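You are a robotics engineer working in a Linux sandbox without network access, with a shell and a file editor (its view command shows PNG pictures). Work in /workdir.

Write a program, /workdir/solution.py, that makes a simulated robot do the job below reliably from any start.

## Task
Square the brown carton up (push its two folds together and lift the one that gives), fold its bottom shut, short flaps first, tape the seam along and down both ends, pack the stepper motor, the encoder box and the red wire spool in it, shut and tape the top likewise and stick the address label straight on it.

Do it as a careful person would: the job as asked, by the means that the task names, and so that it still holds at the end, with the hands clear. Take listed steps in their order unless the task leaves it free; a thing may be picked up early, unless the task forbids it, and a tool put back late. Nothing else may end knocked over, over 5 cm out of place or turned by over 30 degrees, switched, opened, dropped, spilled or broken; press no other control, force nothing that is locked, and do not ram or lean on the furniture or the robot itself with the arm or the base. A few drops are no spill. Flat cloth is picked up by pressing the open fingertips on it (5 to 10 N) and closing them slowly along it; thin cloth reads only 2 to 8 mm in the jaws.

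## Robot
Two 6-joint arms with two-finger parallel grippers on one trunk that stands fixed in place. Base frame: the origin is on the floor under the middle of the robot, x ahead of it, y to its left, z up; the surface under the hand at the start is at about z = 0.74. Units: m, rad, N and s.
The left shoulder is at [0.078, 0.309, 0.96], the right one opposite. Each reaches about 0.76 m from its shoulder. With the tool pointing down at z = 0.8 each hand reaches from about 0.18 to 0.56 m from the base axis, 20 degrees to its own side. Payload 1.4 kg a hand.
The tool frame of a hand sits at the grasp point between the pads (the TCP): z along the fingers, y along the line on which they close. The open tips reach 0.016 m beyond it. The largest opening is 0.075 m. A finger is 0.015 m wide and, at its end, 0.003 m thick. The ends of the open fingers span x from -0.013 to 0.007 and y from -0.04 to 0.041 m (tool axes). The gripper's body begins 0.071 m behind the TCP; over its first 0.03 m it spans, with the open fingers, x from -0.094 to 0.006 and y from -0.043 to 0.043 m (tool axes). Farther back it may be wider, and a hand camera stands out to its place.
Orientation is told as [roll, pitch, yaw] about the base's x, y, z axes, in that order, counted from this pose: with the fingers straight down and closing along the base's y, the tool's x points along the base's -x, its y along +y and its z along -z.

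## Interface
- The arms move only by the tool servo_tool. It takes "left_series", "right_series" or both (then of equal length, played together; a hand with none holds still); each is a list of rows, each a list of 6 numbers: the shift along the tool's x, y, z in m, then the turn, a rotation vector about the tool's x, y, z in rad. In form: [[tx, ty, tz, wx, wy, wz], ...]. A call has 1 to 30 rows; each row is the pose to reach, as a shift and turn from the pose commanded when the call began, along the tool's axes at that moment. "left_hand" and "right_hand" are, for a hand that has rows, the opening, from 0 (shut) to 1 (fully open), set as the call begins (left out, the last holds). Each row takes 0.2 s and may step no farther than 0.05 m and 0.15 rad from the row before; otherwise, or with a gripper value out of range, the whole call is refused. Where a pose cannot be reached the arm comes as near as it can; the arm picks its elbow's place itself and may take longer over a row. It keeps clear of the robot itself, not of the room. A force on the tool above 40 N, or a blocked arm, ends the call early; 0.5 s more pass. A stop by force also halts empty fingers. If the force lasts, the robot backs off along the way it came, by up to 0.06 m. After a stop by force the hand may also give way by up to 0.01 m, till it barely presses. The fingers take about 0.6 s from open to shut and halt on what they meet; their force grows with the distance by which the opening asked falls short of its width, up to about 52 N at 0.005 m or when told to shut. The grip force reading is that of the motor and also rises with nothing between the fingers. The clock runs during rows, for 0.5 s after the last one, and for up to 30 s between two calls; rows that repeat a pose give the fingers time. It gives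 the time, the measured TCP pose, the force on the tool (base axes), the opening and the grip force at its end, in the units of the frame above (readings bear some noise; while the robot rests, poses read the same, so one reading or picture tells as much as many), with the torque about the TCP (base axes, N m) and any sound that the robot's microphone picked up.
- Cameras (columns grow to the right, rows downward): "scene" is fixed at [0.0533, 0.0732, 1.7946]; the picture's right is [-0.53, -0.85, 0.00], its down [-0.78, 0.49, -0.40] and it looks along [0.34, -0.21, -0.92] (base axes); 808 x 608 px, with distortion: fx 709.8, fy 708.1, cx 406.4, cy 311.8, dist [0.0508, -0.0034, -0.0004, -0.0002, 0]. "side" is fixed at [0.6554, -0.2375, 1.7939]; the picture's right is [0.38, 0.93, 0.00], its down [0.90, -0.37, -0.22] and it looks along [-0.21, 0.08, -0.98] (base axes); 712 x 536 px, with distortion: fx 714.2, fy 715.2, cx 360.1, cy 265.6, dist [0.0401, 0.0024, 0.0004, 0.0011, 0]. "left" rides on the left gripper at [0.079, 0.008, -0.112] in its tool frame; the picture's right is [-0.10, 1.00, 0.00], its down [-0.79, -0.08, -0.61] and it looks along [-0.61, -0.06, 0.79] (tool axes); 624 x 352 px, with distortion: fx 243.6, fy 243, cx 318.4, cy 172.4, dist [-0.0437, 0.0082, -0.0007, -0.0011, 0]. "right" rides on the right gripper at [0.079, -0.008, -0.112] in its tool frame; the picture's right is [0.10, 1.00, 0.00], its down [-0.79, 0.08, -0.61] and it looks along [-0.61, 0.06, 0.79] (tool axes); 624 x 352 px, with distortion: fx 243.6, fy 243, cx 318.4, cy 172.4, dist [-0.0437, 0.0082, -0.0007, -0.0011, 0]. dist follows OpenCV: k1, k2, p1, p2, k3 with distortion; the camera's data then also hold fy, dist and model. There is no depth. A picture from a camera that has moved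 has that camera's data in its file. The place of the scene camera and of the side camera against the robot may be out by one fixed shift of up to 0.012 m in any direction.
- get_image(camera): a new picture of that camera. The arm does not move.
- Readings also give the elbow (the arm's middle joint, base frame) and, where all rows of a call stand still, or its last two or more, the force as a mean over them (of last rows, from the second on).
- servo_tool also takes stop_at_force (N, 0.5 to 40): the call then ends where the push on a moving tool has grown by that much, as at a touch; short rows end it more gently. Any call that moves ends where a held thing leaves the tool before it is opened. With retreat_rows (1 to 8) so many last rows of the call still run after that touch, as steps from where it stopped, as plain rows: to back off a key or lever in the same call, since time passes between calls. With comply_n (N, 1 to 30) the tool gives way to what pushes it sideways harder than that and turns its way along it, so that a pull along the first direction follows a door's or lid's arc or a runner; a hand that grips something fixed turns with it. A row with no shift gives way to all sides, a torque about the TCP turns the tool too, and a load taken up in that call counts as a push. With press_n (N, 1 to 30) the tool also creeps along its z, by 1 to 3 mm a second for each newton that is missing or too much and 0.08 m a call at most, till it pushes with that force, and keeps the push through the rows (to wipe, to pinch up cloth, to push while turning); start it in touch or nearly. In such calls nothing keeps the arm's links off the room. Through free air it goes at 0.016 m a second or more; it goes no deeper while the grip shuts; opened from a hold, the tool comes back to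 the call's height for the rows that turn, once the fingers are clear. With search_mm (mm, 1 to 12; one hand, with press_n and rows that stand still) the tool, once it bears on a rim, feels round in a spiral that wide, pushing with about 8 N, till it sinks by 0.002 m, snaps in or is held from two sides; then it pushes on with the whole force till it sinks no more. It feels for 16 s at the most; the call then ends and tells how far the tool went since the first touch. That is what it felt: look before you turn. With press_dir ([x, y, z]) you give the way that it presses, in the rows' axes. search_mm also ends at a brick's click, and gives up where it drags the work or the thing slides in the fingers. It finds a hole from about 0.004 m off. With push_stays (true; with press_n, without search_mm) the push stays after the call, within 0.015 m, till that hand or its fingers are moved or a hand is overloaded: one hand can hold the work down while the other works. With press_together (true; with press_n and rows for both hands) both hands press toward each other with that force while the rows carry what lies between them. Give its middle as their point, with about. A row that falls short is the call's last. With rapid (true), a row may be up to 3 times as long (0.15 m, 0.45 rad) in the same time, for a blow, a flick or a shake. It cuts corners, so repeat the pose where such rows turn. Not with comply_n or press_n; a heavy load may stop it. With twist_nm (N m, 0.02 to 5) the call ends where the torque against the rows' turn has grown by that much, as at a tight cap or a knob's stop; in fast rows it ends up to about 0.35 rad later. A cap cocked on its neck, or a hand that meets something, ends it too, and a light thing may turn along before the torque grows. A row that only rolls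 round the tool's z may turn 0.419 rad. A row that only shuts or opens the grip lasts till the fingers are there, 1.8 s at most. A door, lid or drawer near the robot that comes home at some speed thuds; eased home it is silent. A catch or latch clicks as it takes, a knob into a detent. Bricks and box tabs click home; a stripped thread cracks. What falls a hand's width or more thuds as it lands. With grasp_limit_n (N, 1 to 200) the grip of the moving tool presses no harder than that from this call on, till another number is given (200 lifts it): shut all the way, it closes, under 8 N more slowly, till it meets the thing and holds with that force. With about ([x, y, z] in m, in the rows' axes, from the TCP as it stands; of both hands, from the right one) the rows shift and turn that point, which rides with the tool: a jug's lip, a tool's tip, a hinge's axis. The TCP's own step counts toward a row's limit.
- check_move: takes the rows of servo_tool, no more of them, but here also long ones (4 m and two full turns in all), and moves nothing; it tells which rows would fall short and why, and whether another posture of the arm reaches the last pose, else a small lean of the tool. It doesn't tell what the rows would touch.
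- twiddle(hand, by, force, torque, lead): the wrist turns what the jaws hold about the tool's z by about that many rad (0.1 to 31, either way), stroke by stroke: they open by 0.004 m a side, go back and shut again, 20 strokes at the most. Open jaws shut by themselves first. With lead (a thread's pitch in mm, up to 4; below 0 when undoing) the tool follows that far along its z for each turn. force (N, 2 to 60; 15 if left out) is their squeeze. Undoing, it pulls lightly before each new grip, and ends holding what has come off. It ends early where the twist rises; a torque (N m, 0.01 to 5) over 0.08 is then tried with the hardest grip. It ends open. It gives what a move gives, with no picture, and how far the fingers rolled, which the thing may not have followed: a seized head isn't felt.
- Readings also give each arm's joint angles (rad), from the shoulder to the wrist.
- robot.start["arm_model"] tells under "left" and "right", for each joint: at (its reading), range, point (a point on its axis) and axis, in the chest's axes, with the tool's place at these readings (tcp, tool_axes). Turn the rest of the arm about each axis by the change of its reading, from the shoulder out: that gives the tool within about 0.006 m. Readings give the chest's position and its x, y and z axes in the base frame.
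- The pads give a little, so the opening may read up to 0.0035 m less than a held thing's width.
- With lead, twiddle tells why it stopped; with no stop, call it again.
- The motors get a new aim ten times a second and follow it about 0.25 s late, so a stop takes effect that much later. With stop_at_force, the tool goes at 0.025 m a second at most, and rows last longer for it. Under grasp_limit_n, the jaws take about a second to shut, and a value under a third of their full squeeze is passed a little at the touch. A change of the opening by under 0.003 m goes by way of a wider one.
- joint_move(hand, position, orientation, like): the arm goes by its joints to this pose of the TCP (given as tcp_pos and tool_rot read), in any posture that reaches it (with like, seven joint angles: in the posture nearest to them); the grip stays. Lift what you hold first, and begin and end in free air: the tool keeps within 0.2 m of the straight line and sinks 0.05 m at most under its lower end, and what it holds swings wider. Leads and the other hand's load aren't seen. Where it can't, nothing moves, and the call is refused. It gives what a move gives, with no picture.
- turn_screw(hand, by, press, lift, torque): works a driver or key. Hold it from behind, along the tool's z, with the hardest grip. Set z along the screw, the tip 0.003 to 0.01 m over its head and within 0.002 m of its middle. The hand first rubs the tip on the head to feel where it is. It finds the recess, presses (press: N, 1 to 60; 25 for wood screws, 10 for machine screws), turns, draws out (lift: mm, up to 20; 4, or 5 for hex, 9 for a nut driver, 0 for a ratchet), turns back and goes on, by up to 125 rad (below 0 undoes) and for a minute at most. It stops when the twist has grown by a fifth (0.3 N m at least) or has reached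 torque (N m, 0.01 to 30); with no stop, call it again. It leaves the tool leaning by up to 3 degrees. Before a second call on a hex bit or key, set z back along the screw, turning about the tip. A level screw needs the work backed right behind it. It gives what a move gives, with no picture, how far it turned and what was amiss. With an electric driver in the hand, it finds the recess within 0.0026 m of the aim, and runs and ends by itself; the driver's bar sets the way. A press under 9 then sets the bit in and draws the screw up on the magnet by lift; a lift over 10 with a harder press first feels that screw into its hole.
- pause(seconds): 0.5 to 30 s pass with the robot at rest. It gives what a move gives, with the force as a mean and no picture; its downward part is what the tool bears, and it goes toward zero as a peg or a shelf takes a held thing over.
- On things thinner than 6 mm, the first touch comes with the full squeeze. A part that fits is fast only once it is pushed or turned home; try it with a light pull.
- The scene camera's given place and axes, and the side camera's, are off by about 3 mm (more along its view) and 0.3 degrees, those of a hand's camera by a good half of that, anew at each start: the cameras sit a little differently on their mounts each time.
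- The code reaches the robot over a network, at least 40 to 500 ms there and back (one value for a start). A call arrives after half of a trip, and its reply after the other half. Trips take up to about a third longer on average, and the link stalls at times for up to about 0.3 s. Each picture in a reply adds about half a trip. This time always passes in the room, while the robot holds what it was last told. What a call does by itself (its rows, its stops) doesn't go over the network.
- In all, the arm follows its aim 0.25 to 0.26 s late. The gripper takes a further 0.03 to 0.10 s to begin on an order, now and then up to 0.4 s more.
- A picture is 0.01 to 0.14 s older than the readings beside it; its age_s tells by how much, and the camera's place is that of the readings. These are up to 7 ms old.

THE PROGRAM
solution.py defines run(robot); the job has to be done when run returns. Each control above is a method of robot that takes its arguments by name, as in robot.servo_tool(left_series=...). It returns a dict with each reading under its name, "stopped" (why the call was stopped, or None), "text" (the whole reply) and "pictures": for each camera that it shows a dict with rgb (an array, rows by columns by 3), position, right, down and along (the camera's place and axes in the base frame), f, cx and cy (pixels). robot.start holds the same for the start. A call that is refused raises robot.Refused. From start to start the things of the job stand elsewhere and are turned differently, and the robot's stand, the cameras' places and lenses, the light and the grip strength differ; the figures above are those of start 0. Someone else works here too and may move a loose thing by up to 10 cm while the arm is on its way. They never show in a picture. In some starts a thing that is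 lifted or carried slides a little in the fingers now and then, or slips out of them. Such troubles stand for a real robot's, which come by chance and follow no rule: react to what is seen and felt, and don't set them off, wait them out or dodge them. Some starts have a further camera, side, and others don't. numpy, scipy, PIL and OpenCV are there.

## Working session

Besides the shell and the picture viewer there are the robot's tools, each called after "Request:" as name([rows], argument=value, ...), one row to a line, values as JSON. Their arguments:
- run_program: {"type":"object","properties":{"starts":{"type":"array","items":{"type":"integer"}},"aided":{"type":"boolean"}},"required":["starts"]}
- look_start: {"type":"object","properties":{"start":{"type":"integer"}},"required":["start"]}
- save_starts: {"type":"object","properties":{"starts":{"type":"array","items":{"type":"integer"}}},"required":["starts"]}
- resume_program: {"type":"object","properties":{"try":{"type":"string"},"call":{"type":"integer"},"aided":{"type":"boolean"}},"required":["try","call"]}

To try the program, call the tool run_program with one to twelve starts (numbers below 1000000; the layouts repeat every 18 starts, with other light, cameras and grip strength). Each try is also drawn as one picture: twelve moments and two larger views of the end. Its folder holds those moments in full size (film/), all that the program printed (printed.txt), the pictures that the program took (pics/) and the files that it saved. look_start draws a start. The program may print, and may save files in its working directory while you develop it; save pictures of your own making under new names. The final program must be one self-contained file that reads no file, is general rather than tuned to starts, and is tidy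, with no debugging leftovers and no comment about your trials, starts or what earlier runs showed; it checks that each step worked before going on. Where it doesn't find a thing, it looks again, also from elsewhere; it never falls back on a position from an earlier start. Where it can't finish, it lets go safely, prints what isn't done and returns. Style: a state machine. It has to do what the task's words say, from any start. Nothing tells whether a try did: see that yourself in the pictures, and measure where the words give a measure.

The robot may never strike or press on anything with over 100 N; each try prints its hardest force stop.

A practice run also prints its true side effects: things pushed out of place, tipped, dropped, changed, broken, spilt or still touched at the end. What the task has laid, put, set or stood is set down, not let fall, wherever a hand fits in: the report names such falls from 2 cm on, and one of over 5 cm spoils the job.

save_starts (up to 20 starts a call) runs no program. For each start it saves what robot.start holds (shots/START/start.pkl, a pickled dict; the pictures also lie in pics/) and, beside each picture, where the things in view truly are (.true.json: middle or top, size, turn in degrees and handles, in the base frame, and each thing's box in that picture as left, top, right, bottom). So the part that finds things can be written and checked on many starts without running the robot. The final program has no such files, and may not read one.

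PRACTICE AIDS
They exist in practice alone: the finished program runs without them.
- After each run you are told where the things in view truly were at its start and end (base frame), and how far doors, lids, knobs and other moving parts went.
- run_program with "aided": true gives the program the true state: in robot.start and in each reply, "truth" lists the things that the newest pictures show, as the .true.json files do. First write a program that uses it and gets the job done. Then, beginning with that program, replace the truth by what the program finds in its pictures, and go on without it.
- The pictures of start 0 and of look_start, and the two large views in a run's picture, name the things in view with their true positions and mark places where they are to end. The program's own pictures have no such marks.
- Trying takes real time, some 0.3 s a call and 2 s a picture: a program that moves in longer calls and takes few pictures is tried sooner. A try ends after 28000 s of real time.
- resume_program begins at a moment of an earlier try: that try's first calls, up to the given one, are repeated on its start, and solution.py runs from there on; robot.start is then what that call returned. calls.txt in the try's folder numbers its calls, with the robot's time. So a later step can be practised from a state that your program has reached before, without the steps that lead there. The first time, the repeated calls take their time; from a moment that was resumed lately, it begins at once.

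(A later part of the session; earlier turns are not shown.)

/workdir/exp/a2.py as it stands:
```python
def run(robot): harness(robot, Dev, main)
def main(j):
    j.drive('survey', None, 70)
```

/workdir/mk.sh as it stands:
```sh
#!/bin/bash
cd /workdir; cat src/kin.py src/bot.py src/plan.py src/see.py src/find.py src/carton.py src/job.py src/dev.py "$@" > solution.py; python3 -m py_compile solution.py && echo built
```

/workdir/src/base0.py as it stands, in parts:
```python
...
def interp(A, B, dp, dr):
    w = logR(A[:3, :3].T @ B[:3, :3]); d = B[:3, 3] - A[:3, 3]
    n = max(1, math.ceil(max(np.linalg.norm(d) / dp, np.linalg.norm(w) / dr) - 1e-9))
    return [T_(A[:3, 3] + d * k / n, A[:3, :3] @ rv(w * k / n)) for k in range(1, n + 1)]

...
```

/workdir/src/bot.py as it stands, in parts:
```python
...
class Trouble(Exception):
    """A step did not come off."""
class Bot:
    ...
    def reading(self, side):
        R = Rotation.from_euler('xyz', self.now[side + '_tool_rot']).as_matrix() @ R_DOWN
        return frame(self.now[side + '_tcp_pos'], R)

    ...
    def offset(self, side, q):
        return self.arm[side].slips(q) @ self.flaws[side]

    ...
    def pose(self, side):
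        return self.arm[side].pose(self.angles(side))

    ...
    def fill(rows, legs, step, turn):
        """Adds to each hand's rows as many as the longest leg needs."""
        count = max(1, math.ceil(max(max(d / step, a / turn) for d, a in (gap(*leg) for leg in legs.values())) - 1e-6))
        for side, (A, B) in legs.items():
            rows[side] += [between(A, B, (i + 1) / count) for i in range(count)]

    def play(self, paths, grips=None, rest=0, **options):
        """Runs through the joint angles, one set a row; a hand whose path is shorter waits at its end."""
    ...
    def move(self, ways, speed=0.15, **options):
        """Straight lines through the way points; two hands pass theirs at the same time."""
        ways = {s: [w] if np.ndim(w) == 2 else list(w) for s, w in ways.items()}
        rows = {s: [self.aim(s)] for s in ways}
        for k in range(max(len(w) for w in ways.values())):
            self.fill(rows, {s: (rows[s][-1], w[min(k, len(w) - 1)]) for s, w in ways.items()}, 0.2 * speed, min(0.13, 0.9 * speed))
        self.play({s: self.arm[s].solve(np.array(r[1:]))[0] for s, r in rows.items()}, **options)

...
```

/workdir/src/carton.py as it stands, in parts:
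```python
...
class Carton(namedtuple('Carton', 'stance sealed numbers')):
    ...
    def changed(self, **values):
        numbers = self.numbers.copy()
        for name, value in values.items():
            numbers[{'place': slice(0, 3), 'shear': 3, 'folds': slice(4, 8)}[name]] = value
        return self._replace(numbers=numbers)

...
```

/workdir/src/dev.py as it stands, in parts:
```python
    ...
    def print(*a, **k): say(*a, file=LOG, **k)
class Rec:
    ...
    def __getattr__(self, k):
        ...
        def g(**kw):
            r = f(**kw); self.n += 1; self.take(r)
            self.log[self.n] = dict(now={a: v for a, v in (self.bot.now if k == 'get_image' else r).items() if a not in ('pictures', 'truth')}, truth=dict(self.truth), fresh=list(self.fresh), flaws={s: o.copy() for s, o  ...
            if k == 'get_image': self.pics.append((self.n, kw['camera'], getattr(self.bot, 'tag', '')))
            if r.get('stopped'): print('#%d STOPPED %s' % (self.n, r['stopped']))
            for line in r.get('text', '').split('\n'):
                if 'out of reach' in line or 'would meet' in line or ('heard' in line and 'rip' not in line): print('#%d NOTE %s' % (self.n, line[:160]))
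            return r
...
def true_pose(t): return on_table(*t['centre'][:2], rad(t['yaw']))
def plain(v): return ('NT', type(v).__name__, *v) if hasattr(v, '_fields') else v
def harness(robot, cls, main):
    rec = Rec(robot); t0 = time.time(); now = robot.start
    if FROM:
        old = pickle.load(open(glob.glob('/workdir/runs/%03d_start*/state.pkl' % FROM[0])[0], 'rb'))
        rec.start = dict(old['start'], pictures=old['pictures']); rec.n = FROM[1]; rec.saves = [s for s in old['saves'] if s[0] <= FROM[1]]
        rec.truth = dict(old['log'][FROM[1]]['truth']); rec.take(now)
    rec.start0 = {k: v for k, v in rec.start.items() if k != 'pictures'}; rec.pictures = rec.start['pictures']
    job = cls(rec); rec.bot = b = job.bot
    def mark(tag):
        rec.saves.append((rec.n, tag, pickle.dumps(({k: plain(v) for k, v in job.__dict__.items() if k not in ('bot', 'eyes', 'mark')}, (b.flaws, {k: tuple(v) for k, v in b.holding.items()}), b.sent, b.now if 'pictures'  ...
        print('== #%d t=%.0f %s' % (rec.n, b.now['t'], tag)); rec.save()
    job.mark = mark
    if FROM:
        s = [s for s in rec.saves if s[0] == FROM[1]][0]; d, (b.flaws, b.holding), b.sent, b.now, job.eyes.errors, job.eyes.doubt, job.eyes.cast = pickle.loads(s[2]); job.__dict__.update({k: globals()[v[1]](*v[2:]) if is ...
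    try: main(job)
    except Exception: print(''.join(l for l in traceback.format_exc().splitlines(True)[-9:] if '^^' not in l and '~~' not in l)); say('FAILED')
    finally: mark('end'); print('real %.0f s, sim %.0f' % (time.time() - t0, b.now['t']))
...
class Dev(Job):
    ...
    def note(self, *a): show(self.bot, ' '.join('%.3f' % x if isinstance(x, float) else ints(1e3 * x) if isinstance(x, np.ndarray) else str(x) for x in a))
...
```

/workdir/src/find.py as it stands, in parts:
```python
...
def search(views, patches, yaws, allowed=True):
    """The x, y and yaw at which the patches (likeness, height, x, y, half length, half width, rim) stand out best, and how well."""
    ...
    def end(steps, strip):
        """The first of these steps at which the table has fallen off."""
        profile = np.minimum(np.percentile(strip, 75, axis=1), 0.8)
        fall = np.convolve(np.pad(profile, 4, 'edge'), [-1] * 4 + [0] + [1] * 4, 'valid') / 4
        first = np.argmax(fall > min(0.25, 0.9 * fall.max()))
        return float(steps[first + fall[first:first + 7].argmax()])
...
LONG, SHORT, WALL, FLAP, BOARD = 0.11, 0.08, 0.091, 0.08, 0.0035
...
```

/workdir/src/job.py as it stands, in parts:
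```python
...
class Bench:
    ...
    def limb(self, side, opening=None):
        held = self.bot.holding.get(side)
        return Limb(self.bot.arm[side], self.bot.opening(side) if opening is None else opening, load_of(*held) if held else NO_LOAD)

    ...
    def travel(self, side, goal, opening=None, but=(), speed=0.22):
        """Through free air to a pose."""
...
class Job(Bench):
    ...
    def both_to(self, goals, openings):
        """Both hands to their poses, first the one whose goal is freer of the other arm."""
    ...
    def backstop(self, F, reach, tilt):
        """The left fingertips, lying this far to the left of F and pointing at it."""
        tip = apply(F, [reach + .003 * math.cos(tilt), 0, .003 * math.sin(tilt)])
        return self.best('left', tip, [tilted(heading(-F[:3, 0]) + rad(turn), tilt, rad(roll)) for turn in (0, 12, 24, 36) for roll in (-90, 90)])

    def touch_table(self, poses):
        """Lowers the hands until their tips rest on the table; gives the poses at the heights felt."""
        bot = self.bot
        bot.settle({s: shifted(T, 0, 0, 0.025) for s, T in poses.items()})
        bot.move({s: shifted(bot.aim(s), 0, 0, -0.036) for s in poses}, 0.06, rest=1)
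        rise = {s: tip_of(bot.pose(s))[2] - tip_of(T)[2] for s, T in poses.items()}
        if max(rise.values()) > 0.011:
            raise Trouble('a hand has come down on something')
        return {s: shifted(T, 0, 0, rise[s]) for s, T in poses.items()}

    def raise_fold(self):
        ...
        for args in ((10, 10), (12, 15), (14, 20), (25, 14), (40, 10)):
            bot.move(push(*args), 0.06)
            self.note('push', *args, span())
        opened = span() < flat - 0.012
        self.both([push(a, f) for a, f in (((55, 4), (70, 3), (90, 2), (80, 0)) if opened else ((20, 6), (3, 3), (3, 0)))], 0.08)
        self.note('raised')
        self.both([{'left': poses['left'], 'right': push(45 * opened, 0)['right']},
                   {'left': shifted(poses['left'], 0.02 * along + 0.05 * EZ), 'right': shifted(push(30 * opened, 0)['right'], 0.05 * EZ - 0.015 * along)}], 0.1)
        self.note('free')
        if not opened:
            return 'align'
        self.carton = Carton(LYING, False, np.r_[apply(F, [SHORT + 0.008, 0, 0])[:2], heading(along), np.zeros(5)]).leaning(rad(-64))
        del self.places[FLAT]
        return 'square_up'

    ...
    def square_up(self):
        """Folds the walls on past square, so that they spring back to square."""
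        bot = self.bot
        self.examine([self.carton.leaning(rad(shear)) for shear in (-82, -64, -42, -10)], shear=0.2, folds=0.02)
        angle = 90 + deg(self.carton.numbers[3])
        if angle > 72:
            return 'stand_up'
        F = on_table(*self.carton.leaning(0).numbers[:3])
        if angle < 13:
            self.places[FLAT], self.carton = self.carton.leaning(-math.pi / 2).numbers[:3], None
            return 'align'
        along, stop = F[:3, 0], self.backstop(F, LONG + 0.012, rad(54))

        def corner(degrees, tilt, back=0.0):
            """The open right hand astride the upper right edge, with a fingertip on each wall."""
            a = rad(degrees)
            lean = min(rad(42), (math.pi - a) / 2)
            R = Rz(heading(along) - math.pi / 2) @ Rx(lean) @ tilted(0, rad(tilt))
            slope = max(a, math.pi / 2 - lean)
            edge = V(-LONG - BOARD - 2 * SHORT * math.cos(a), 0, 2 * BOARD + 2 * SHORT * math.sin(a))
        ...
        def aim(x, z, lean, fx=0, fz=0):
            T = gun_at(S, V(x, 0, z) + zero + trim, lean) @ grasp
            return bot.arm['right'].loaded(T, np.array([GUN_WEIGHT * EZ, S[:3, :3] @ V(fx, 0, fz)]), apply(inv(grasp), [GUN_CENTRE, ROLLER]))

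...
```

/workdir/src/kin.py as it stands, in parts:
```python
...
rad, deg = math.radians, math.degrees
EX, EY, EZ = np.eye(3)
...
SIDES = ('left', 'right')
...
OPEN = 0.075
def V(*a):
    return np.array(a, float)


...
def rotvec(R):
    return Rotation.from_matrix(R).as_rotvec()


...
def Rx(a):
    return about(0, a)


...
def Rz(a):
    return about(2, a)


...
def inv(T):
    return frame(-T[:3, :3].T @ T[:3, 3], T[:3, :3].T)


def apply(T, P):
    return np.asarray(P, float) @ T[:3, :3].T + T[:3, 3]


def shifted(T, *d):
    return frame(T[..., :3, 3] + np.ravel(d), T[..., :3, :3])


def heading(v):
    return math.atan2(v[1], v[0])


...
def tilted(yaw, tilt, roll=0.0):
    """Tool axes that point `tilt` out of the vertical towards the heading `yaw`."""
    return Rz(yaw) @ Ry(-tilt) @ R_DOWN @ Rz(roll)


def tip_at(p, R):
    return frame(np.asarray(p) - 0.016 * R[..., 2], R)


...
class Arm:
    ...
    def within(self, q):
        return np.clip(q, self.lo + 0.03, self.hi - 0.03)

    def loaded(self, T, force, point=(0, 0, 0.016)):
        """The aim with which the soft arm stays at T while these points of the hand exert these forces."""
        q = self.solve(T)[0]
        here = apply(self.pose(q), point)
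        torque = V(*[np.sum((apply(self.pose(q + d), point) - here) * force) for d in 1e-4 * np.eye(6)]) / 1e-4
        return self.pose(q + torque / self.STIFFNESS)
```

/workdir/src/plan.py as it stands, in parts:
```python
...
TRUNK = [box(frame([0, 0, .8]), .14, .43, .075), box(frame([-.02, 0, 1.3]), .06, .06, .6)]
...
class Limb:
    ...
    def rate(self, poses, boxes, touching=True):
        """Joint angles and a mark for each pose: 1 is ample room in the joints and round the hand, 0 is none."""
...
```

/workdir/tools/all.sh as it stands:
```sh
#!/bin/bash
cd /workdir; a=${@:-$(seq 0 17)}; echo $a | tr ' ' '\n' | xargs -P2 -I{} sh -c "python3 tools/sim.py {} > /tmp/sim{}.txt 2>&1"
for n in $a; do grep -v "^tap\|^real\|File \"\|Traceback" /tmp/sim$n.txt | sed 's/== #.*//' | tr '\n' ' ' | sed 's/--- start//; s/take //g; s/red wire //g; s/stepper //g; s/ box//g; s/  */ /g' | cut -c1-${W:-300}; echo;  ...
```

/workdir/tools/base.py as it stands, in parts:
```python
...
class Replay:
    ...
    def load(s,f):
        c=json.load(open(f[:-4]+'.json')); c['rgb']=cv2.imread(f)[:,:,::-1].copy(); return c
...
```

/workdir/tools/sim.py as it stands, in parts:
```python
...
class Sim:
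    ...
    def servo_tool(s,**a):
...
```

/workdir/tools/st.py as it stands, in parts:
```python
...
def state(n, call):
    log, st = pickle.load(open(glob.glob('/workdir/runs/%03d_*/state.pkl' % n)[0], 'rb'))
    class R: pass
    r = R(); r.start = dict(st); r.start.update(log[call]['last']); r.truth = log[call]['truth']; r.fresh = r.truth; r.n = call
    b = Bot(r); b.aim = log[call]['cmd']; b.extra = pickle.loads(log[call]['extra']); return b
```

```bash
cd /workdir && cat src/kin.py | sed -n 95,209p; cat src/bot.py src/plan.py
```

```text
def tilted(yaw, tilt, roll=0.0):
    """Tool axes that point `tilt` out of the vertical towards the heading `yaw`."""
    return Rz(yaw) @ Ry(-tilt) @ R_DOWN @ Rz(roll)


def tip_at(p, R):
    return frame(np.asarray(p) - 0.016 * R[..., 2], R)


def tip_of(T):
    return apply(T, [0, 0, 0.016])


def on_table(x, y, yaw=0.0, lift=0.0):
    return frame([x, y, TABLE + lift], Rz(yaw))


def between(A, B, t):
    w = rotvec(A[:3, :3].T @ B[:3, :3])
    return frame(A[:3, 3] + t * (B[:3, 3] - A[:3, 3]), A[:3, :3] @ rot(t * w))


def gap(A, B):
    return norm(A[:3, 3] - B[:3, 3]), norm(rotvec(A[:3, :3].T @ B[:3, :3]))


class Arm:
    """Closed-form kinematics of one arm: a turntable, three parallel hinges and a two-axis wrist."""
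    JOINTS = [0, 1, 3, 4, 5, 6]
    STIFFNESS = V(80, 80, 80, 10, 10, 10)

    def __init__(self, start, side):
        model = start['arm_model'][side]
        chest = frame(start['chest position'], np.array(start['chest axes']).T)
        mirror = math.copysign(1, model['axis'][0][2])
        self.sign = V(mirror, 1, 1, 1, mirror, mirror)
        q = self.angles(model['at'])
        pts = apply(chest, np.array(model['point'])[self.JOINTS])
        self.lo, self.hi = np.sort([self.angles(ends) for ends in np.array(model['range']).T], axis=0)
        self.hi[2] = min(self.hi[2], rad(156))
        self.base = V(pts[0, 0], pts[0, 1], pts[1, 2])
        flat = (pts - self.base) @ Rz(q[0])
        upper, fore = flat[2] - flat[1], flat[3] - flat[2]
        self.ahead, self.upper, self.fore = flat[1, 0], norm(upper), norm(fore)
        self.bend = math.atan2(fore[0], fore[2]) - q[1] - q[2]
        self.drop = -(Ry(q[1:4].sum() - math.pi).T @ (flat[4] - flat[3]))[2]
        self.wrist = np.zeros(3)
        self.wrist = apply(inv(frame(apply(chest, model['tcp']), self.pose(q)[:3, :3])), self.joints(q)[3])

    def angles(self, readings):
        return self.sign * (np.array(readings)[self.JOINTS] - [0, 0, 0, 0, math.pi / 2, 0])

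    def joints(self, q):
        """Shoulder, elbow, wrist hinge and wrist centre, for one set of angles or a stack of them."""
        q = np.asarray(q)
        out = np.stack([np.cos(q[..., 0]), np.sin(q[..., 0]), 0 * q[..., 0]], -1)
        points = [self.base + self.ahead * out]
        slope = np.cumsum(q[..., 1:4], -1) + [0, self.bend, 0]
        for k, length in enumerate((self.upper, self.fore, self.drop)):
            points.append(points[-1] + length * (out * np.sin(slope[..., k, None]) + EZ * np.cos(slope[..., k, None])))
        return np.array(points)

    def pose(self, q):
        q = np.asarray(q)
        R = about(2, q[..., 0]) @ about(1, q[..., 1:4].sum(-1) - math.pi) @ about(0, -q[..., 4]) @ about(2, -q[..., 5]) @ R_DOWN
        return frame(self.joints(q)[3] - R @ self.wrist, R)

    def solve(self, T):
        """Joint angles for a pose or a stack of poses, and the room (rad) left to the nearest limit."""
        T = np.asarray(T)
        R = T[..., :3, :3]
        w = T[..., :3, 3] + R @ self.wrist - self.base
        q1 = np.arctan2(w[..., 1], w[..., 0])
        out = np.stack([np.cos(q1), np.sin(q1), 0 * q1], -1)
        side = np.stack([-np.sin(q1), np.cos(q1), 0 * q1], -1)
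        lateral = np.einsum('...i,...ij->...j', side, R)
        q5 = -np.arcsin(np.clip(lateral[..., 2], -1, 1))
        q6 = np.arctan2(lateral[..., 0], lateral[..., 1])
        pitch = np.arctan2((out * R[..., 2]).sum(-1), R[..., 2, 2]) % (2 * math.pi)
        r = np.hypot(w[..., 0], w[..., 1]) - self.ahead - self.drop * np.sin(pitch)
        h = w[..., 2] - self.drop * np.cos(pitch)
        c = (r * r + h * h - self.upper ** 2 - self.fore ** 2) / (2 * self.upper * self.fore)
        elbow = np.arccos(np.clip(c, -1, 0.98))
        q2 = np.arctan2(r, h) - np.arctan2(self.fore * np.sin(elbow), self.upper + self.fore * np.cos(elbow))
        q3 = elbow - self.bend
        q = np.stack([q1, q2, q3, pitch - q2 - q3, q5, q6], -1)
        room = np.minimum(q - self.lo, self.hi - q).min(-1)
        return q, np.minimum(room, 4 * (0.97 - c))

    def slips(self, q):
        """What each of the arm's flaws adds to the joint angles in this posture, or a stack of them.

        The flaws: six offsets of the joints, three tilts and three shifts of the mount, and a wrist that reads unevenly."""
        T, (shoulder, elbow, hinge, wrist) = self.pose(q), self.joints(q)
        out = about(2, q[..., 0])[..., 0]
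        side, fixed = np.cross(EZ, out), [axis + 0 * out for axis in (EX, EY, EZ)]
        axes = [(fixed[2], self.base), (side, shoulder), (side, elbow), (side, hinge), (np.cross(side, wrist - hinge) / self.drop, wrist),
                (T[..., :3, 2], wrist), (fixed[0], self.base), (fixed[1], self.base), (out, shoulder)]
        motions = np.stack([np.concatenate([np.cross(axis, T[..., :3, 3] - point), 0.2 * axis], -1) for axis, point in axes]
                           + [np.concatenate([axis, 0 * axis], -1) for axis in fixed], -2)
        joints = motions[..., :6, :]
        mount = np.linalg.solve(joints @ joints.swapaxes(-1, -2) + 4e-5 * np.eye(6), joints @ motions[..., 6:, :].swapaxes(-1, -2))
        own = np.eye(6) + 0 * mount
        return np.concatenate([own, mount, own[..., 4:5] * np.sin(q[..., 4, None, None])], -1)

    def within(self, q):
        return np.clip(q, self.lo + 0.03, self.hi - 0.03)

    def loaded(self, T, force, point=(0, 0, 0.016)):
        """The aim with which the soft arm stays at T while these points of the hand exert these forces."""
        q = self.solve(T)[0]
        here = apply(self.pose(q), point)
        torque = V(*[np.sum((apply(self.pose(q + d), point) - here) * force) for d in 1e-4 * np.eye(6)]) / 1e-4
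        return self.pose(q + torque / self.STIFFNESS)


FLAWS = 13


class Trouble(Exception):
    """A step did not come off."""


class Bot:
    """Absolute, true poses on top of the relative servo_tool rows: readings and aims are corrected for the arms' flaws."""

    def __init__(self, robot):
        self.robot, self.now = robot, robot.start
        self.arm = {s: Arm(robot.start, s) for s in SIDES}
        self.flaws = {s: np.zeros(FLAWS) for s in SIDES}
        self.sent = {s: self.reading(s) for s in SIDES}
        self.heard, self.holding = '', {}

    def reading(self, side):
        R = Rotation.from_euler('xyz', self.now[side + '_tool_rot']).as_matrix() @ R_DOWN
        return frame(self.now[side + '_tcp_pos'], R)

    def read_angles(self, side):
        return self.arm[side].angles(self.now[side + '_joint angles'])

    def offset(self, side, q):
        return self.arm[side].slips(q) @ self.flaws[side]

    def angles(self, side):
        q = self.read_angles(side)
        return q + self.offset(side, q)

    def pose(self, side):
        return self.arm[side].pose(self.angles(side))

    def aim(self, side):
        q = self.arm[side].solve(self.sent[side])[0]
        return self.arm[side].pose(q + self.offset(side, q))

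    def lag(self, side):
        return self.aim(side)[:3, 3] - self.pose(side)[:3, 3]

    def opening(self, side):
        return self.now[side + '_finger_gap']

    @staticmethod
    def fill(rows, legs, step, turn):
        """Adds to each hand's rows as many as the longest leg needs."""
        count = max(1, math.ceil(max(max(d / step, a / turn) for d, a in (gap(*leg) for leg in legs.values())) - 1e-6))
        for side, (A, B) in legs.items():
            rows[side] += [between(A, B, (i + 1) / count) for i in range(count)]

    def play(self, paths, grips=None, rest=0, **options):
        """Runs through the joint angles, one set a row; a hand whose path is shorter waits at its end."""
        count, goals = max(map(len, paths.values())) + rest, {}
        for side, path in paths.items():
            q = true = np.array(path)[np.minimum(np.arange(count), len(path) - 1)]
            for _ in range(3):
                q = true - self.offset(side, q)
            goals[side] = self.arm[side].pose(self.arm[side].within(q))
        done, before = 0, dict(self.sent)
        while done < count:
            # A stop drops the aims of both hands, so a hand that was only holding still gets its aim back.
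            goals.update({s: [before[s]] * count for s in SIDES if s not in goals and self.sent[s] is not before[s]})
            rows, passed = {s: [self.sent[s]] for s in goals}, []
            while len(passed) < 30 and done < count:
                self.fill(rows, {s: (rows[s][-1], goals[s][done]) for s in goals}, 0.048, 0.145)
                passed += [done] * (len(rows[side]) - len(passed) - 2) + [done + 1]
                done += 1
            done = passed[self.send({s: poses[1:31] for s, poses in rows.items()}, grips or {}, options) - 1]

    def send(self, rows, grips, options):
        """One call with these poses; tells how many of them were passed."""
        args = dict(options)
        for side, poses in rows.items():
            steps = [inv(self.sent[side]) @ T for T in poses]
            args[side + '_series'] = [[float(x) for x in (*D[:3, 3], *rotvec(D[:3, :3]))] for D in steps]
            if side in grips:
                args[side + '_hand'] = float(np.clip(grips[side] / OPEN, 0, 1))
        try:
            self.now = self.robot.servo_tool(**args)
        except self.robot.Refused as why:
            raise Trouble('a move was refused: %s' % why)
        self.heard += ''.join(line for line in self.now['text'].split('\n') if line.startswith('heard'))
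        stopped = self.now['stopped']
        if not stopped and 'out of reach' not in self.now['text']:
            self.sent.update({s: poses[-1] for s, poses in rows.items()})
            return len(steps)
        # After a stop a hand that was not moving stays where it has been pushed to.
        self.sent.update({s: self.reading(s) for s in (SIDES if stopped else rows)})
        lost = re.search(r'row (\d+) \((\w+) hand\): the held thing left', stopped or '')
        if lost and lost[2] not in self.holding:
            return int(np.clip(int(lost[1]) - 1, 1, len(steps)))
        raise Trouble('a move ended early: %s' % (stopped or 'out of reach'))

    def move(self, ways, speed=0.15, **options):
        """Straight lines through the way points; two hands pass theirs at the same time."""
        ways = {s: [w] if np.ndim(w) == 2 else list(w) for s, w in ways.items()}
        rows = {s: [self.aim(s)] for s in ways}
        for k in range(max(len(w) for w in ways.values())):
            self.fill(rows, {s: (rows[s][-1], w[min(k, len(w) - 1)]) for s, w in ways.items()}, 0.2 * speed, min(0.13, 0.9 * speed))
        self.play({s: self.arm[s].solve(np.array(r[1:]))[0] for s, r in rows.items()}, **options)

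    def swing(self, ways, speed=0.22, **options):
        """Evenly in the joints through the given sets of angles."""
        paths = {}
        for side, stops in ways.items():
            arm = self.arm[side]
            stops = [arm.solve(self.aim(side))[0]] + list(stops)
            fine = np.concatenate([np.linspace(a, b, 2 + int(80 * np.abs(b - a).max()))[1:] for a, b in zip(stops, stops[1:])])
            last, paths[side] = self.aim(side), []
            for q, following in zip(fine, arm.pose(fine[1:])):
                d, a = gap(last, following)
                if d > 0.2 * speed or a > 0.135:
                    last = arm.pose(q)
                    paths[side].append(q)
            paths[side].append(fine[-1])
        self.play(paths, **options)

    def grip(self, grips, rows=4, **options):
        self.move({s: self.aim(s) for s in grips}, grips=grips, rest=rows - 1, **options)

    def settle(self, goals, speed=0.1):
        """Takes up what the soft arms lack of these poses."""
        self.move({s: shifted(self.aim(s), T[:3, 3] - self.pose(s)[:3, 3]) for s, T in goals.items()}, speed)


# The hand as balls in the tool frame: x, y, z, radius, and the share of the opening by which the ball moves along y.
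FINGER = [(-.004, .013, .003), (.004, .013, .003), (.003, -.002, .004), (-.016, -.002, .004), (0, -.022, .007),
          (-.03, -.02, .006), (-.004, -.045, .011), (-.03, -.045, .011), (-.06, -.045, .008), (-.085, -.052, .008)]
HAND = np.array([(x, s * r, z, r, s / 2) for x, z, r in FINGER for s in (-1, 1)]
                + [(x, y, -.071, .014, 0) for x in (-.083, -.045, -.005) for y in (-.032, 0, .032)]
                + [(-.044, 0, z, .032, 0) for z in (-.1, -.135, -.166)]
                + [(.025, 0, -.085, .008, 0), (.052, 0, -.1, .008, 0), (.085, 0, -.117, .022, 0)])
LINK_RADII = V(.036, .036, .04, .035, .035, .035, .04)
NO_LOAD = np.zeros((0, 4))


def box(T, *half):
    return inv(T), V(*half)


TRUNK = [box(frame([0, 0, .8]), .14, .43, .075), box(frame([-.02, 0, 1.3]), .06, .06, .6)]
TABLE_TOP = box(frame([.6, -.2, TABLE - .05]), .5, 1, .05)


def distances(points, boxes):
    """From each point to the nearest obstacle: a box, or a set of balls."""
    least = np.full(points.shape[:-1], 1.0)
    for where, size in boxes:
        if len(size) == 3:
            d = np.abs(apply(where, points)) - size
            least = np.minimum(least, np.linalg.norm(np.maximum(d, 0), axis=-1) + np.minimum(d.max(-1), 0))
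        else:
            least = np.minimum(least, (cdist(points.reshape(-1, 3), where) - size).min(1).reshape(least.shape))
    return least


def orientations(yaws, tilts, rolls):
    return np.array([tilted(rad(y), rad(t), rad(r)) for y in yaws for t in tilts for r in rolls])


ANY_WAY = orientations(range(-180, 180, 15), range(10, 81, 10), range(-180, 180, 20))


class Limb:
    """An arm with its hand at some opening and what that carries, as balls."""

    def __init__(self, arm, opening=0.0, load=NO_LOAD):
        self.arm = arm
        self.local = np.r_[HAND[:, :3] + np.outer(HAND[:, 4] * opening, EY), load[:, :3]]
        self.radii = np.r_[HAND[:, 3], load[:, 3], LINK_RADII]
        # The farther a ball lies from the fingertips, the more room it should keep.
        self.room = np.full(len(self.radii), 0.02)
        self.room[:len(HAND)] = np.clip(0.25 * np.hypot(HAND[:, 0], HAND[:, 2] - .016) - 0.002, 0.003, 0.02)
        self.tips = np.r_[HAND[:, 2] > -.01, np.ones(len(load)), 0 * LINK_RADII] > 0

    def balls(self, q):
        poses, (_, _, hinge, wrist) = self.arm.pose(q), self.arm.joints(q)
        hand = np.einsum('nij,mj->nmi', poses[:, :3, :3], self.local) + poses[:, None, :3, 3]
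        out = np.stack([np.cos(q[:, 0]), np.sin(q[:, 0]), 0 * q[:, 0]], -1)
        motor, fore = (out * np.sin(a)[:, None] + EZ * np.cos(a)[:, None] for a in (q[:, 1:4].sum(1) - math.pi / 2, q[:, 1] + q[:, 2]))
        links = [wrist + .03 * motor, wrist + .06 * motor] + [hinge - d * fore for d in (0, .06, .12, .18, .24)]
        return np.concatenate([hand, np.stack(links, 1)], 1)

    def body(self, q):
        """The arm in this posture as an obstacle."""
        return self.balls(q[None])[0], self.radii

    def clearance(self, q, boxes):
        return distances(self.balls(q), boxes) - self.radii

    def rate(self, poses, boxes, touching=True):
        """Joint angles and a mark for each pose: 1 is ample room in the joints and round the hand, 0 is none."""
        q, room = self.arm.solve(np.reshape(poses, (-1, 4, 4)))
        mark = np.minimum(room / 0.3, 1)
        ok = mark > -0.5
        if ok.any() and boxes:
            free = self.clearance(q[ok], boxes) / self.room
            mark[ok] = np.minimum(mark[ok], free[:, ~self.tips if touching else slice(None)].min(1))
        return q, mark

    def chain(self, stations, keep=250):
        """One pose from each station (poses, boxes), so that all are well marked and the joints move little."""
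        cost, chains, before = V(0), [[]], None
        for poses, boxes in stations:
            q, mark = self.rate(poses, boxes)
            own = 3 * (1 - mark) ** 2
            top = np.argsort(own, kind='stable')[:max(keep, np.sum(mark > 0.6))]
            total = cost[:, None] + (np.zeros(len(top)) if before is None else ((before[:, None] - q[top]) ** 2).sum(-1))
            chains = [chains[j] + [(poses[i], mark[i])] for i, j in zip(top, total.argmin(0))]
            cost, before = total.min(0) + own[top], q[top]
        chain = chains[int(cost.argmin())]
        return [T for T, _ in chain], min(m for _, m in chain)

    def route(self, start, goal, boxes):
        """Sets of joint angles that lead from start to goal well clear of the obstacles."""
        ends = np.minimum(self.clearance(np.array([start, goal]), boxes), 0.03)

        def cost(a, b):
            a, b = np.broadcast_arrays(a, b)
            q = a[..., None, :] + np.linspace(0, 1, 12)[:, None] * (b - a)[..., None, :]
            q = q.reshape(-1, 6)
            away = [np.linalg.norm((q - end) * [.5, .5, .4, .2, .2, .1], axis=1)[:, None] for end in (start, goal)]
            need = np.minimum(np.minimum(ends[0] + 0.15 * away[0], ends[1] + 0.15 * away[1]), 0.03)
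            lack = np.maximum(need - self.clearance(q, boxes), 0).max(1).reshape(a.shape[:-1] + (-1,)).max(-1)
            return np.linalg.norm((b - a) * [2, 2, 1.5, 1, 1, 1], axis=-1) + 1e4 * lack ** 2, lack

        def near(q):
            T = self.arm.pose(q)
            steps = [h * EZ - b * T[:3, 2] - r * level(q[0]) for h, b, r in (
                (.06, 0, 0), (.13, 0, 0), (.2, 0, .04), (0, .06, 0), (.06, .08, 0), (.06, 0, .08), (.13, 0, .1), (.25, .05, .1))]
            steps += [V(0, y, h) for y in (-.1, .1) for h in (.03, .14)]
            return np.r_[[q], self.arm.within(self.arm.solve(np.array([shifted(T, d) for d in steps]))[0])]
        if cost(start, goal)[1] < 0.004:
            return [goal]
        first, last = near(start), near(goal)
        for attempt in range(3):
            legs = cost(start, first[:, None]), cost(first[:, None], last), cost(last[None], goal)
            total, lack = sum(c for c, _ in legs), np.maximum(np.maximum(legs[0][1], legs[1][1]), legs[2][1])
            i, j = np.unravel_index(total.argmin(), total.shape)
            if lack[i, j] < 0.012 + 0.006 * attempt:
                return [first[i], last[j], goal]
            shake = np.random.default_rng(attempt).normal(0, 0.35, (2, 16, 6))
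            first, last = (np.r_[[q], self.arm.within(q + d)] for q, d in zip((first[i], last[j]), shake))
        raise Trouble('no free way for the arm')
```

```bash
cd /workdir && cat > tools/g1.py <<'E'
import pickle, sys, glob, numpy as np
np.set_printoptions(precision=2, suppress=True, linewidth=200)
import re
for d in sorted(glob.glob('runs/03[4-9]_*')):
    try: L = pickle.load(open(d + '/state.pkl', 'rb'))['log']
    except Exception as e: continue
    for n, e in L.items():
        s = e['now'].get('stopped')
        if s and 'limit' in s and 'servo' not in s and (n - 1 not in L or L[n-1]['now'].get('stopped') != s):
            side = 'left' if 'left hand' in s else 'right'
            print(d, n, s[:30], np.degrees(e['now'][side + '_joint angles']).round(), e['now'][side + '_tcp_pos'], e['now'][side + '_force'], e['now'][side + '_torque'])
E
python3 tools/g1.py; grep -n "^119\|^ *119" runs/039_start0/calls.txt | cut -c1-400; python3 - <<'E'
import pickle
L = pickle.load(open('/workdir/runs/039_start0/state.pkl', 'rb'))['log']
print(L[119]['now']['text'])
E
```

```text
runs/034_start0 63 stopped in row 6 (left hand):  [32. 52.  0. 87. 17. 58. 39.] [0.4057, -0.053, 0.7753] [-0.1, -0.1, -0.2] [-0.06, 0.05, -0.01]
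runs/034_start10 73 stopped in row 13 (left hand): [28. 60.  0. 82.  9. 51. 42.] [0.4466, -0.0535, 0.7569] [-2.7, 3.4, 0.5] [0.0, 0.04, -0.03]
runs/039_start0 68 stopped in row 4 (right hand): [-23.  40.   0. 103.  32.  90. -26.] [0.3877, -0.4641, 0.7587] [0.7, -0.2, -0.2] [0.0, 0.01, -0.01]
runs/039_start0 119 stopped in row 4 (left hand):  [  42.   45.    0.  146.  -69.   67. -102.] [0.3602, -0.0071, 0.7708] [0.1, -1.7, -0.4] [0.04, -0.01, 0.0]
runs/039_start0 130 stopped in row 4 (left hand):  [  43.   44.    0.  146.  -67.   68. -102.] [0.3587, -0.0079, 0.7698] [0.3, 0.8, -0.2] [-0.04, -0.04, -0.03]
runs/039_start10 78 stopped in row 15 (right hand) [ -5.  18.   0. 109.  32.  51.   9.] [0.4301, -0.2216, 0.9109] [1.1, -2.8, 0.4] [0.1, -0.02, 0.05]
runs/039_start10 105 stopped in row 4 (left hand):  [  25.   46.    0.  149.  -67.   65. -111.] [0.4158, 0.0976, 0.7569] [0.0, 0.0, 3.9] [0.04, 0.06, 0.07]
119:119 223.2 s servo_tool
t: 223.2
left_tcp_pos: [0.3602, -0.0071, 0.7708]
left_tool_rot: [1.052, -0.032, -2.758]
left_force: [0.1, -1.7, -0.4]
left_torque: [0.04, -0.01, 0.0]
left_finger_gap: 0.0
left_grip_force: 40.4
left_joint angles: [0.738, 0.789, 0.0, 2.55, -1.201, 1.169, -1.78]
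left_elbow: [0.2138, 0.163, 1.1468]
right_tcp_pos: [0.3384, -0.3347, 0.9313]
right_tool_rot: [0.681, -0.265, -0.14]
right_force: [-0.4, 0.1, 0.0]
right_torque: [0.01, 0.0, 0.02]
right_finger_gap: 0.0664
right_grip_force: 0.0
right_joint angles: [-0.473, 0.18, 0.0, 1.946, 1.033, 0.848, -0.436]
right_elbow: [0.1204, -0.33, 1.221]
left joints allow a turn about the tool's z of: [0.175, -3.84]
chest position: [-0.0002, 0.0, 0.9599]
chest axes: [[1.0, 0.0, 0.0], [0.0, 1.0, 0.0], [0.0, 0.0, 1.0]]
stops so far: 2, the hardest at 40 N
stopped in row 4 (left hand): the force on the tool passed its limit at 40 N (the readings are from after the stop); the commanded pose is now the measured one
```

```bash
cd /workdir && python3 - <<'E'
import re
p='src/bot.py'; s=open(p).read()
a=s.index("    def play("); b=s.index("    def move(")
s=s[:a]+'''    def play(self, paths, jolts, grips=None, rest=0, **options):
        """Runs through the joint angles, one set a row; a hand whose path is shorter waits at its end.

        A touch on something hard can jolt a hand enough to stop it; so many times the move then goes gently on."""
        count, goals = max(map(len, paths.values())) + rest, {}
        for side, path in paths.items():
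            q = true = np.array(path)[np.minimum(np.arange(count), len(path) - 1)]
            for _ in range(3):
                q = true - self.offset(side, q)
            goals[side] = self.arm[side].pose(self.arm[side].within(q))
        done, before, stopped = 0, dict(self.sent), None
        while done < count:
            # A stop drops the aims of both hands, so a hand that was only holding still gets its aim back.
            goals.update({s: [before[s]] * count for s in SIDES if s not in goals and self.sent[s] is not before[s]})
            rows, passed = {s: [self.sent[s]] for s in goals}, []
            while len(passed) < 30 and done < count:
                self.fill(rows, {s: (rows[s][-1], goals[s][done]) for s in goals}, 0.008 if stopped and not passed else 0.048, 0.145)
                passed += [done] * (len(rows[side]) - len(passed) - 2) + [done + 1]
                done += 1
            stopped = self.send({s: poses[1:31] for s, poses in rows.items()}, grips or {}, options)
            if not stopped:
                done = passed[:30][-1]
                continue
            where = re.search(r'row (\\d+) \\((\\w+) hand\\): (the held thing left|the force on the tool)', stopped)
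            jolts -= 1
            if not where or (jolts < 0 if 'force' in where[3] else where[2] in self.holding or jolts < -4):
                raise Trouble('a move ended early: %s' % stopped)
            done = ([0, 0] + passed)[int(where[1])]

    def send(self, rows, grips, options):
        """One call with these poses; tells why it ended early, if it did."""
        args = dict(options)
        for side, poses in rows.items():
            steps = [inv(self.sent[side]) @ T for T in poses]
            args[side + '_series'] = [[float(x) for x in (*D[:3, 3], *rotvec(D[:3, :3]))] for D in steps]
            if side in grips:
                args[side + '_hand'] = float(np.clip(grips[side] / OPEN, 0, 1))
        try:
            self.now = self.robot.servo_tool(**args)
        except self.robot.Refused as why:
            raise Trouble('a move was refused: %s' % why)
        self.heard += ''.join(line for line in self.now['text'].split('\\n') if line.startswith('heard'))
        stopped = self.now['stopped']
        if not stopped and 'out of reach' not in self.now['text']:
            self.sent.update({s: poses[-1] for s, poses in rows.items()})
            return None
        # After a stop a hand that was not moving stays where it has been pushed to.
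        self.sent.update({s: self.reading(s) for s in (SIDES if stopped else rows)})
        return stopped or 'out of reach'

'''+s[b:]
s=s.replace("for s, r in rows.items()}, **options)","for s, r in rows.items()}, 2, **options)").replace("self.play(paths, **options)","self.play(paths, 0, **options)")
open(p,'w').write(s)

p='src/job.py'; s=open(p).read()
a=s.index("        along, stop = F[:3, 0], self.backstop(F, LONG + 0.012, rad(54))"); b=s.index("        self.note('free')\n        self.carton = self.carton.changed(place=[*F[:2, 3], heading(along)], shear=0)")
s=s[:a]+'''        along, stop, lean, fork = F[:3, 0], self.backstop(F, LONG + 0.012, rad(54)), rad(23), 0.064

        def corner(degrees, tilt, right=0.0, up=0.0):
            """The open right hand astride the upper right edge: one finger pushes that on, the other bears on the upper wall."""
            a = rad(degrees)
            edge = V(-LONG - BOARD - 2 * SHORT * math.cos(a) - right, 0, 2 * BOARD + 2 * SHORT * math.sin(a) + up)
            outer = edge + fork * math.sin(lean) * V(1 / math.tan(max(a, math.pi / 2 - lean)), 0, -1)
            R = Rz(heading(along) - math.pi / 2) @ Rx(lean) @ tilted(0, rad(tilt))
            return tip_at(apply(F, outer + fork / 2 * V(math.cos(lean), 0, math.sin(lean))), R)

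        def press(degrees, push, down, right=0.0):
            return bot.arm['right'].loaded(corner(degrees, tilt, right), push * along - down * EZ)
        tilt = max((15, 25, 35), key=lambda t: min(self.limb('right').rate([corner(a, t) for a in (angle, 90, 115)], TRUNK)[1].min(), 0.9))
        self.both_to({'left': shifted(stop, 0, 0, 0.025), 'right': corner(angle, tilt, 0.02, 0.05)}, {'left': 0.0, 'right': fork})
        stop = self.touch_table({'left': stop})['left']
        bot.move({'right': [corner(angle, tilt, 0.016, 0.004), corner(angle, tilt)]}, 0.1)
        F = shifted(F, 0.01 * along)
        bot.move({'right': [press(a, 2, np.interp(a, (45, 90), (0, 4))) for a in np.linspace(angle, 92, 7)]}, 0.08, rest=1)
        self.note('bear', (bot.pose('right') - corner(92, tilt))[:3, 3])
        if bot.pose('right')[2, 3] < corner(92, tilt)[2, 3] - 0.007:
            raise Trouble('the carton has slipped from under the hand')
        bot.move({'left': stop})
        bot.move({'right': [press(100, 2, 6), press(107, 1, 10)]}, 0.08, rest=1)
        self.note('bear', (bot.pose('right') - corner(107, tilt))[:3, 3])
        bot.move({'left': [shifted(stop, 0.03 * along + 0.015 * EZ), shifted(stop, 0.08 * along + 0.08 * EZ)]}, 0.15)
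        self.travel('left', shifted(stop, 0.14 * along + 0.17 * EZ))
        # From here on it is enough to press down: the lower wall slides away to the right.
        bot.move({'right': [press(118, 0, 10, 0.02), press(137, 0, 10, 0.065)]}, 0.06, rest=2)
        self.note('bear', (bot.pose('right') - corner(135, tilt, 0.06))[:3, 3])
        bot.move({'right': [press(130, 0, 3, 0.055), press(115, 0, 3, 0.03), press(100, 0, 2, 0.005), corner(88, tilt), corner(86, tilt, 0.015, 0.06)]}, 0.08)
'''+s[b:]
s=s.replace("        if angle > 72:\n","        if angle > 78 - 6 * self.visits['square_up']:\n")
s=s.replace("bot.move({s: shifted(bot.aim(s), 0, 0, -0.036) for s in poses}, 0.06, rest=1)","bot.move({s: shifted(bot.aim(s), 0, 0, -0.036) for s in poses}, 0.03, rest=1)")
open(p,'w').write(s)

p='src/dev.py'; s=open(p).read()
s=s.replace("def plain(v): return ('NT', type(v).__name__, *v) if hasattr(v, '_fields') else v","""def plain(v): return ('NT', type(v).__name__, *v) if hasattr(v, '_fields') else [plain(x) for x in v] if isinstance(v, list) else v
def unplain(v): return globals()[v[1]](*v[2:]) if isinstance(v, tuple) and v[:1] == ('NT',) else [unplain(x) for x in v] if isinstance(v, list) else v""")
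s=s.replace("{k: globals()[v[1]](*v[2:]) if isinstance(v, tuple) and v[:1] == ('NT',) else v for k, v in d.items()}","{k: unplain(v) for k, v in d.items()}")
s=s.replace("print('#%d STOPPED %s' % (self.n, r['stopped']))","print('#%d STOPPED %s' % (self.n, r['stopped'][8:62]))")
open(p,'w').write(s)
E
./mk.sh exp/a2.py; (W=300 timeout 500 tools/all.sh 0 | tail -30); grep -c . /tmp/sim0.txt; grep -i "trouble\|error\|RECOVER\|FAILED" /tmp/sim0.txt | head; tail -2 /tmp/sim0.txt | cut -c1-200
```

```text
built
 0 stage () 0.33 0.31; left spool (-138 4 0) (70 4 0) 0.71; stage () 0.31 0.55; right encoder (152 7 -180) (-15 7 180) 0.73; left (-90 29 0) 1.00; right (75 19 0) 1.00; best (-90 35 -89) 1.00; best (0 0 0) 0.97; best (-90 54 -89) 0.68; carry (-76 68 32) 0.76 (71 72 42) 0.90; left (-75 59 0) 1.00; ri
45
== #366 t=845 end
real 84 s, sim 845
```

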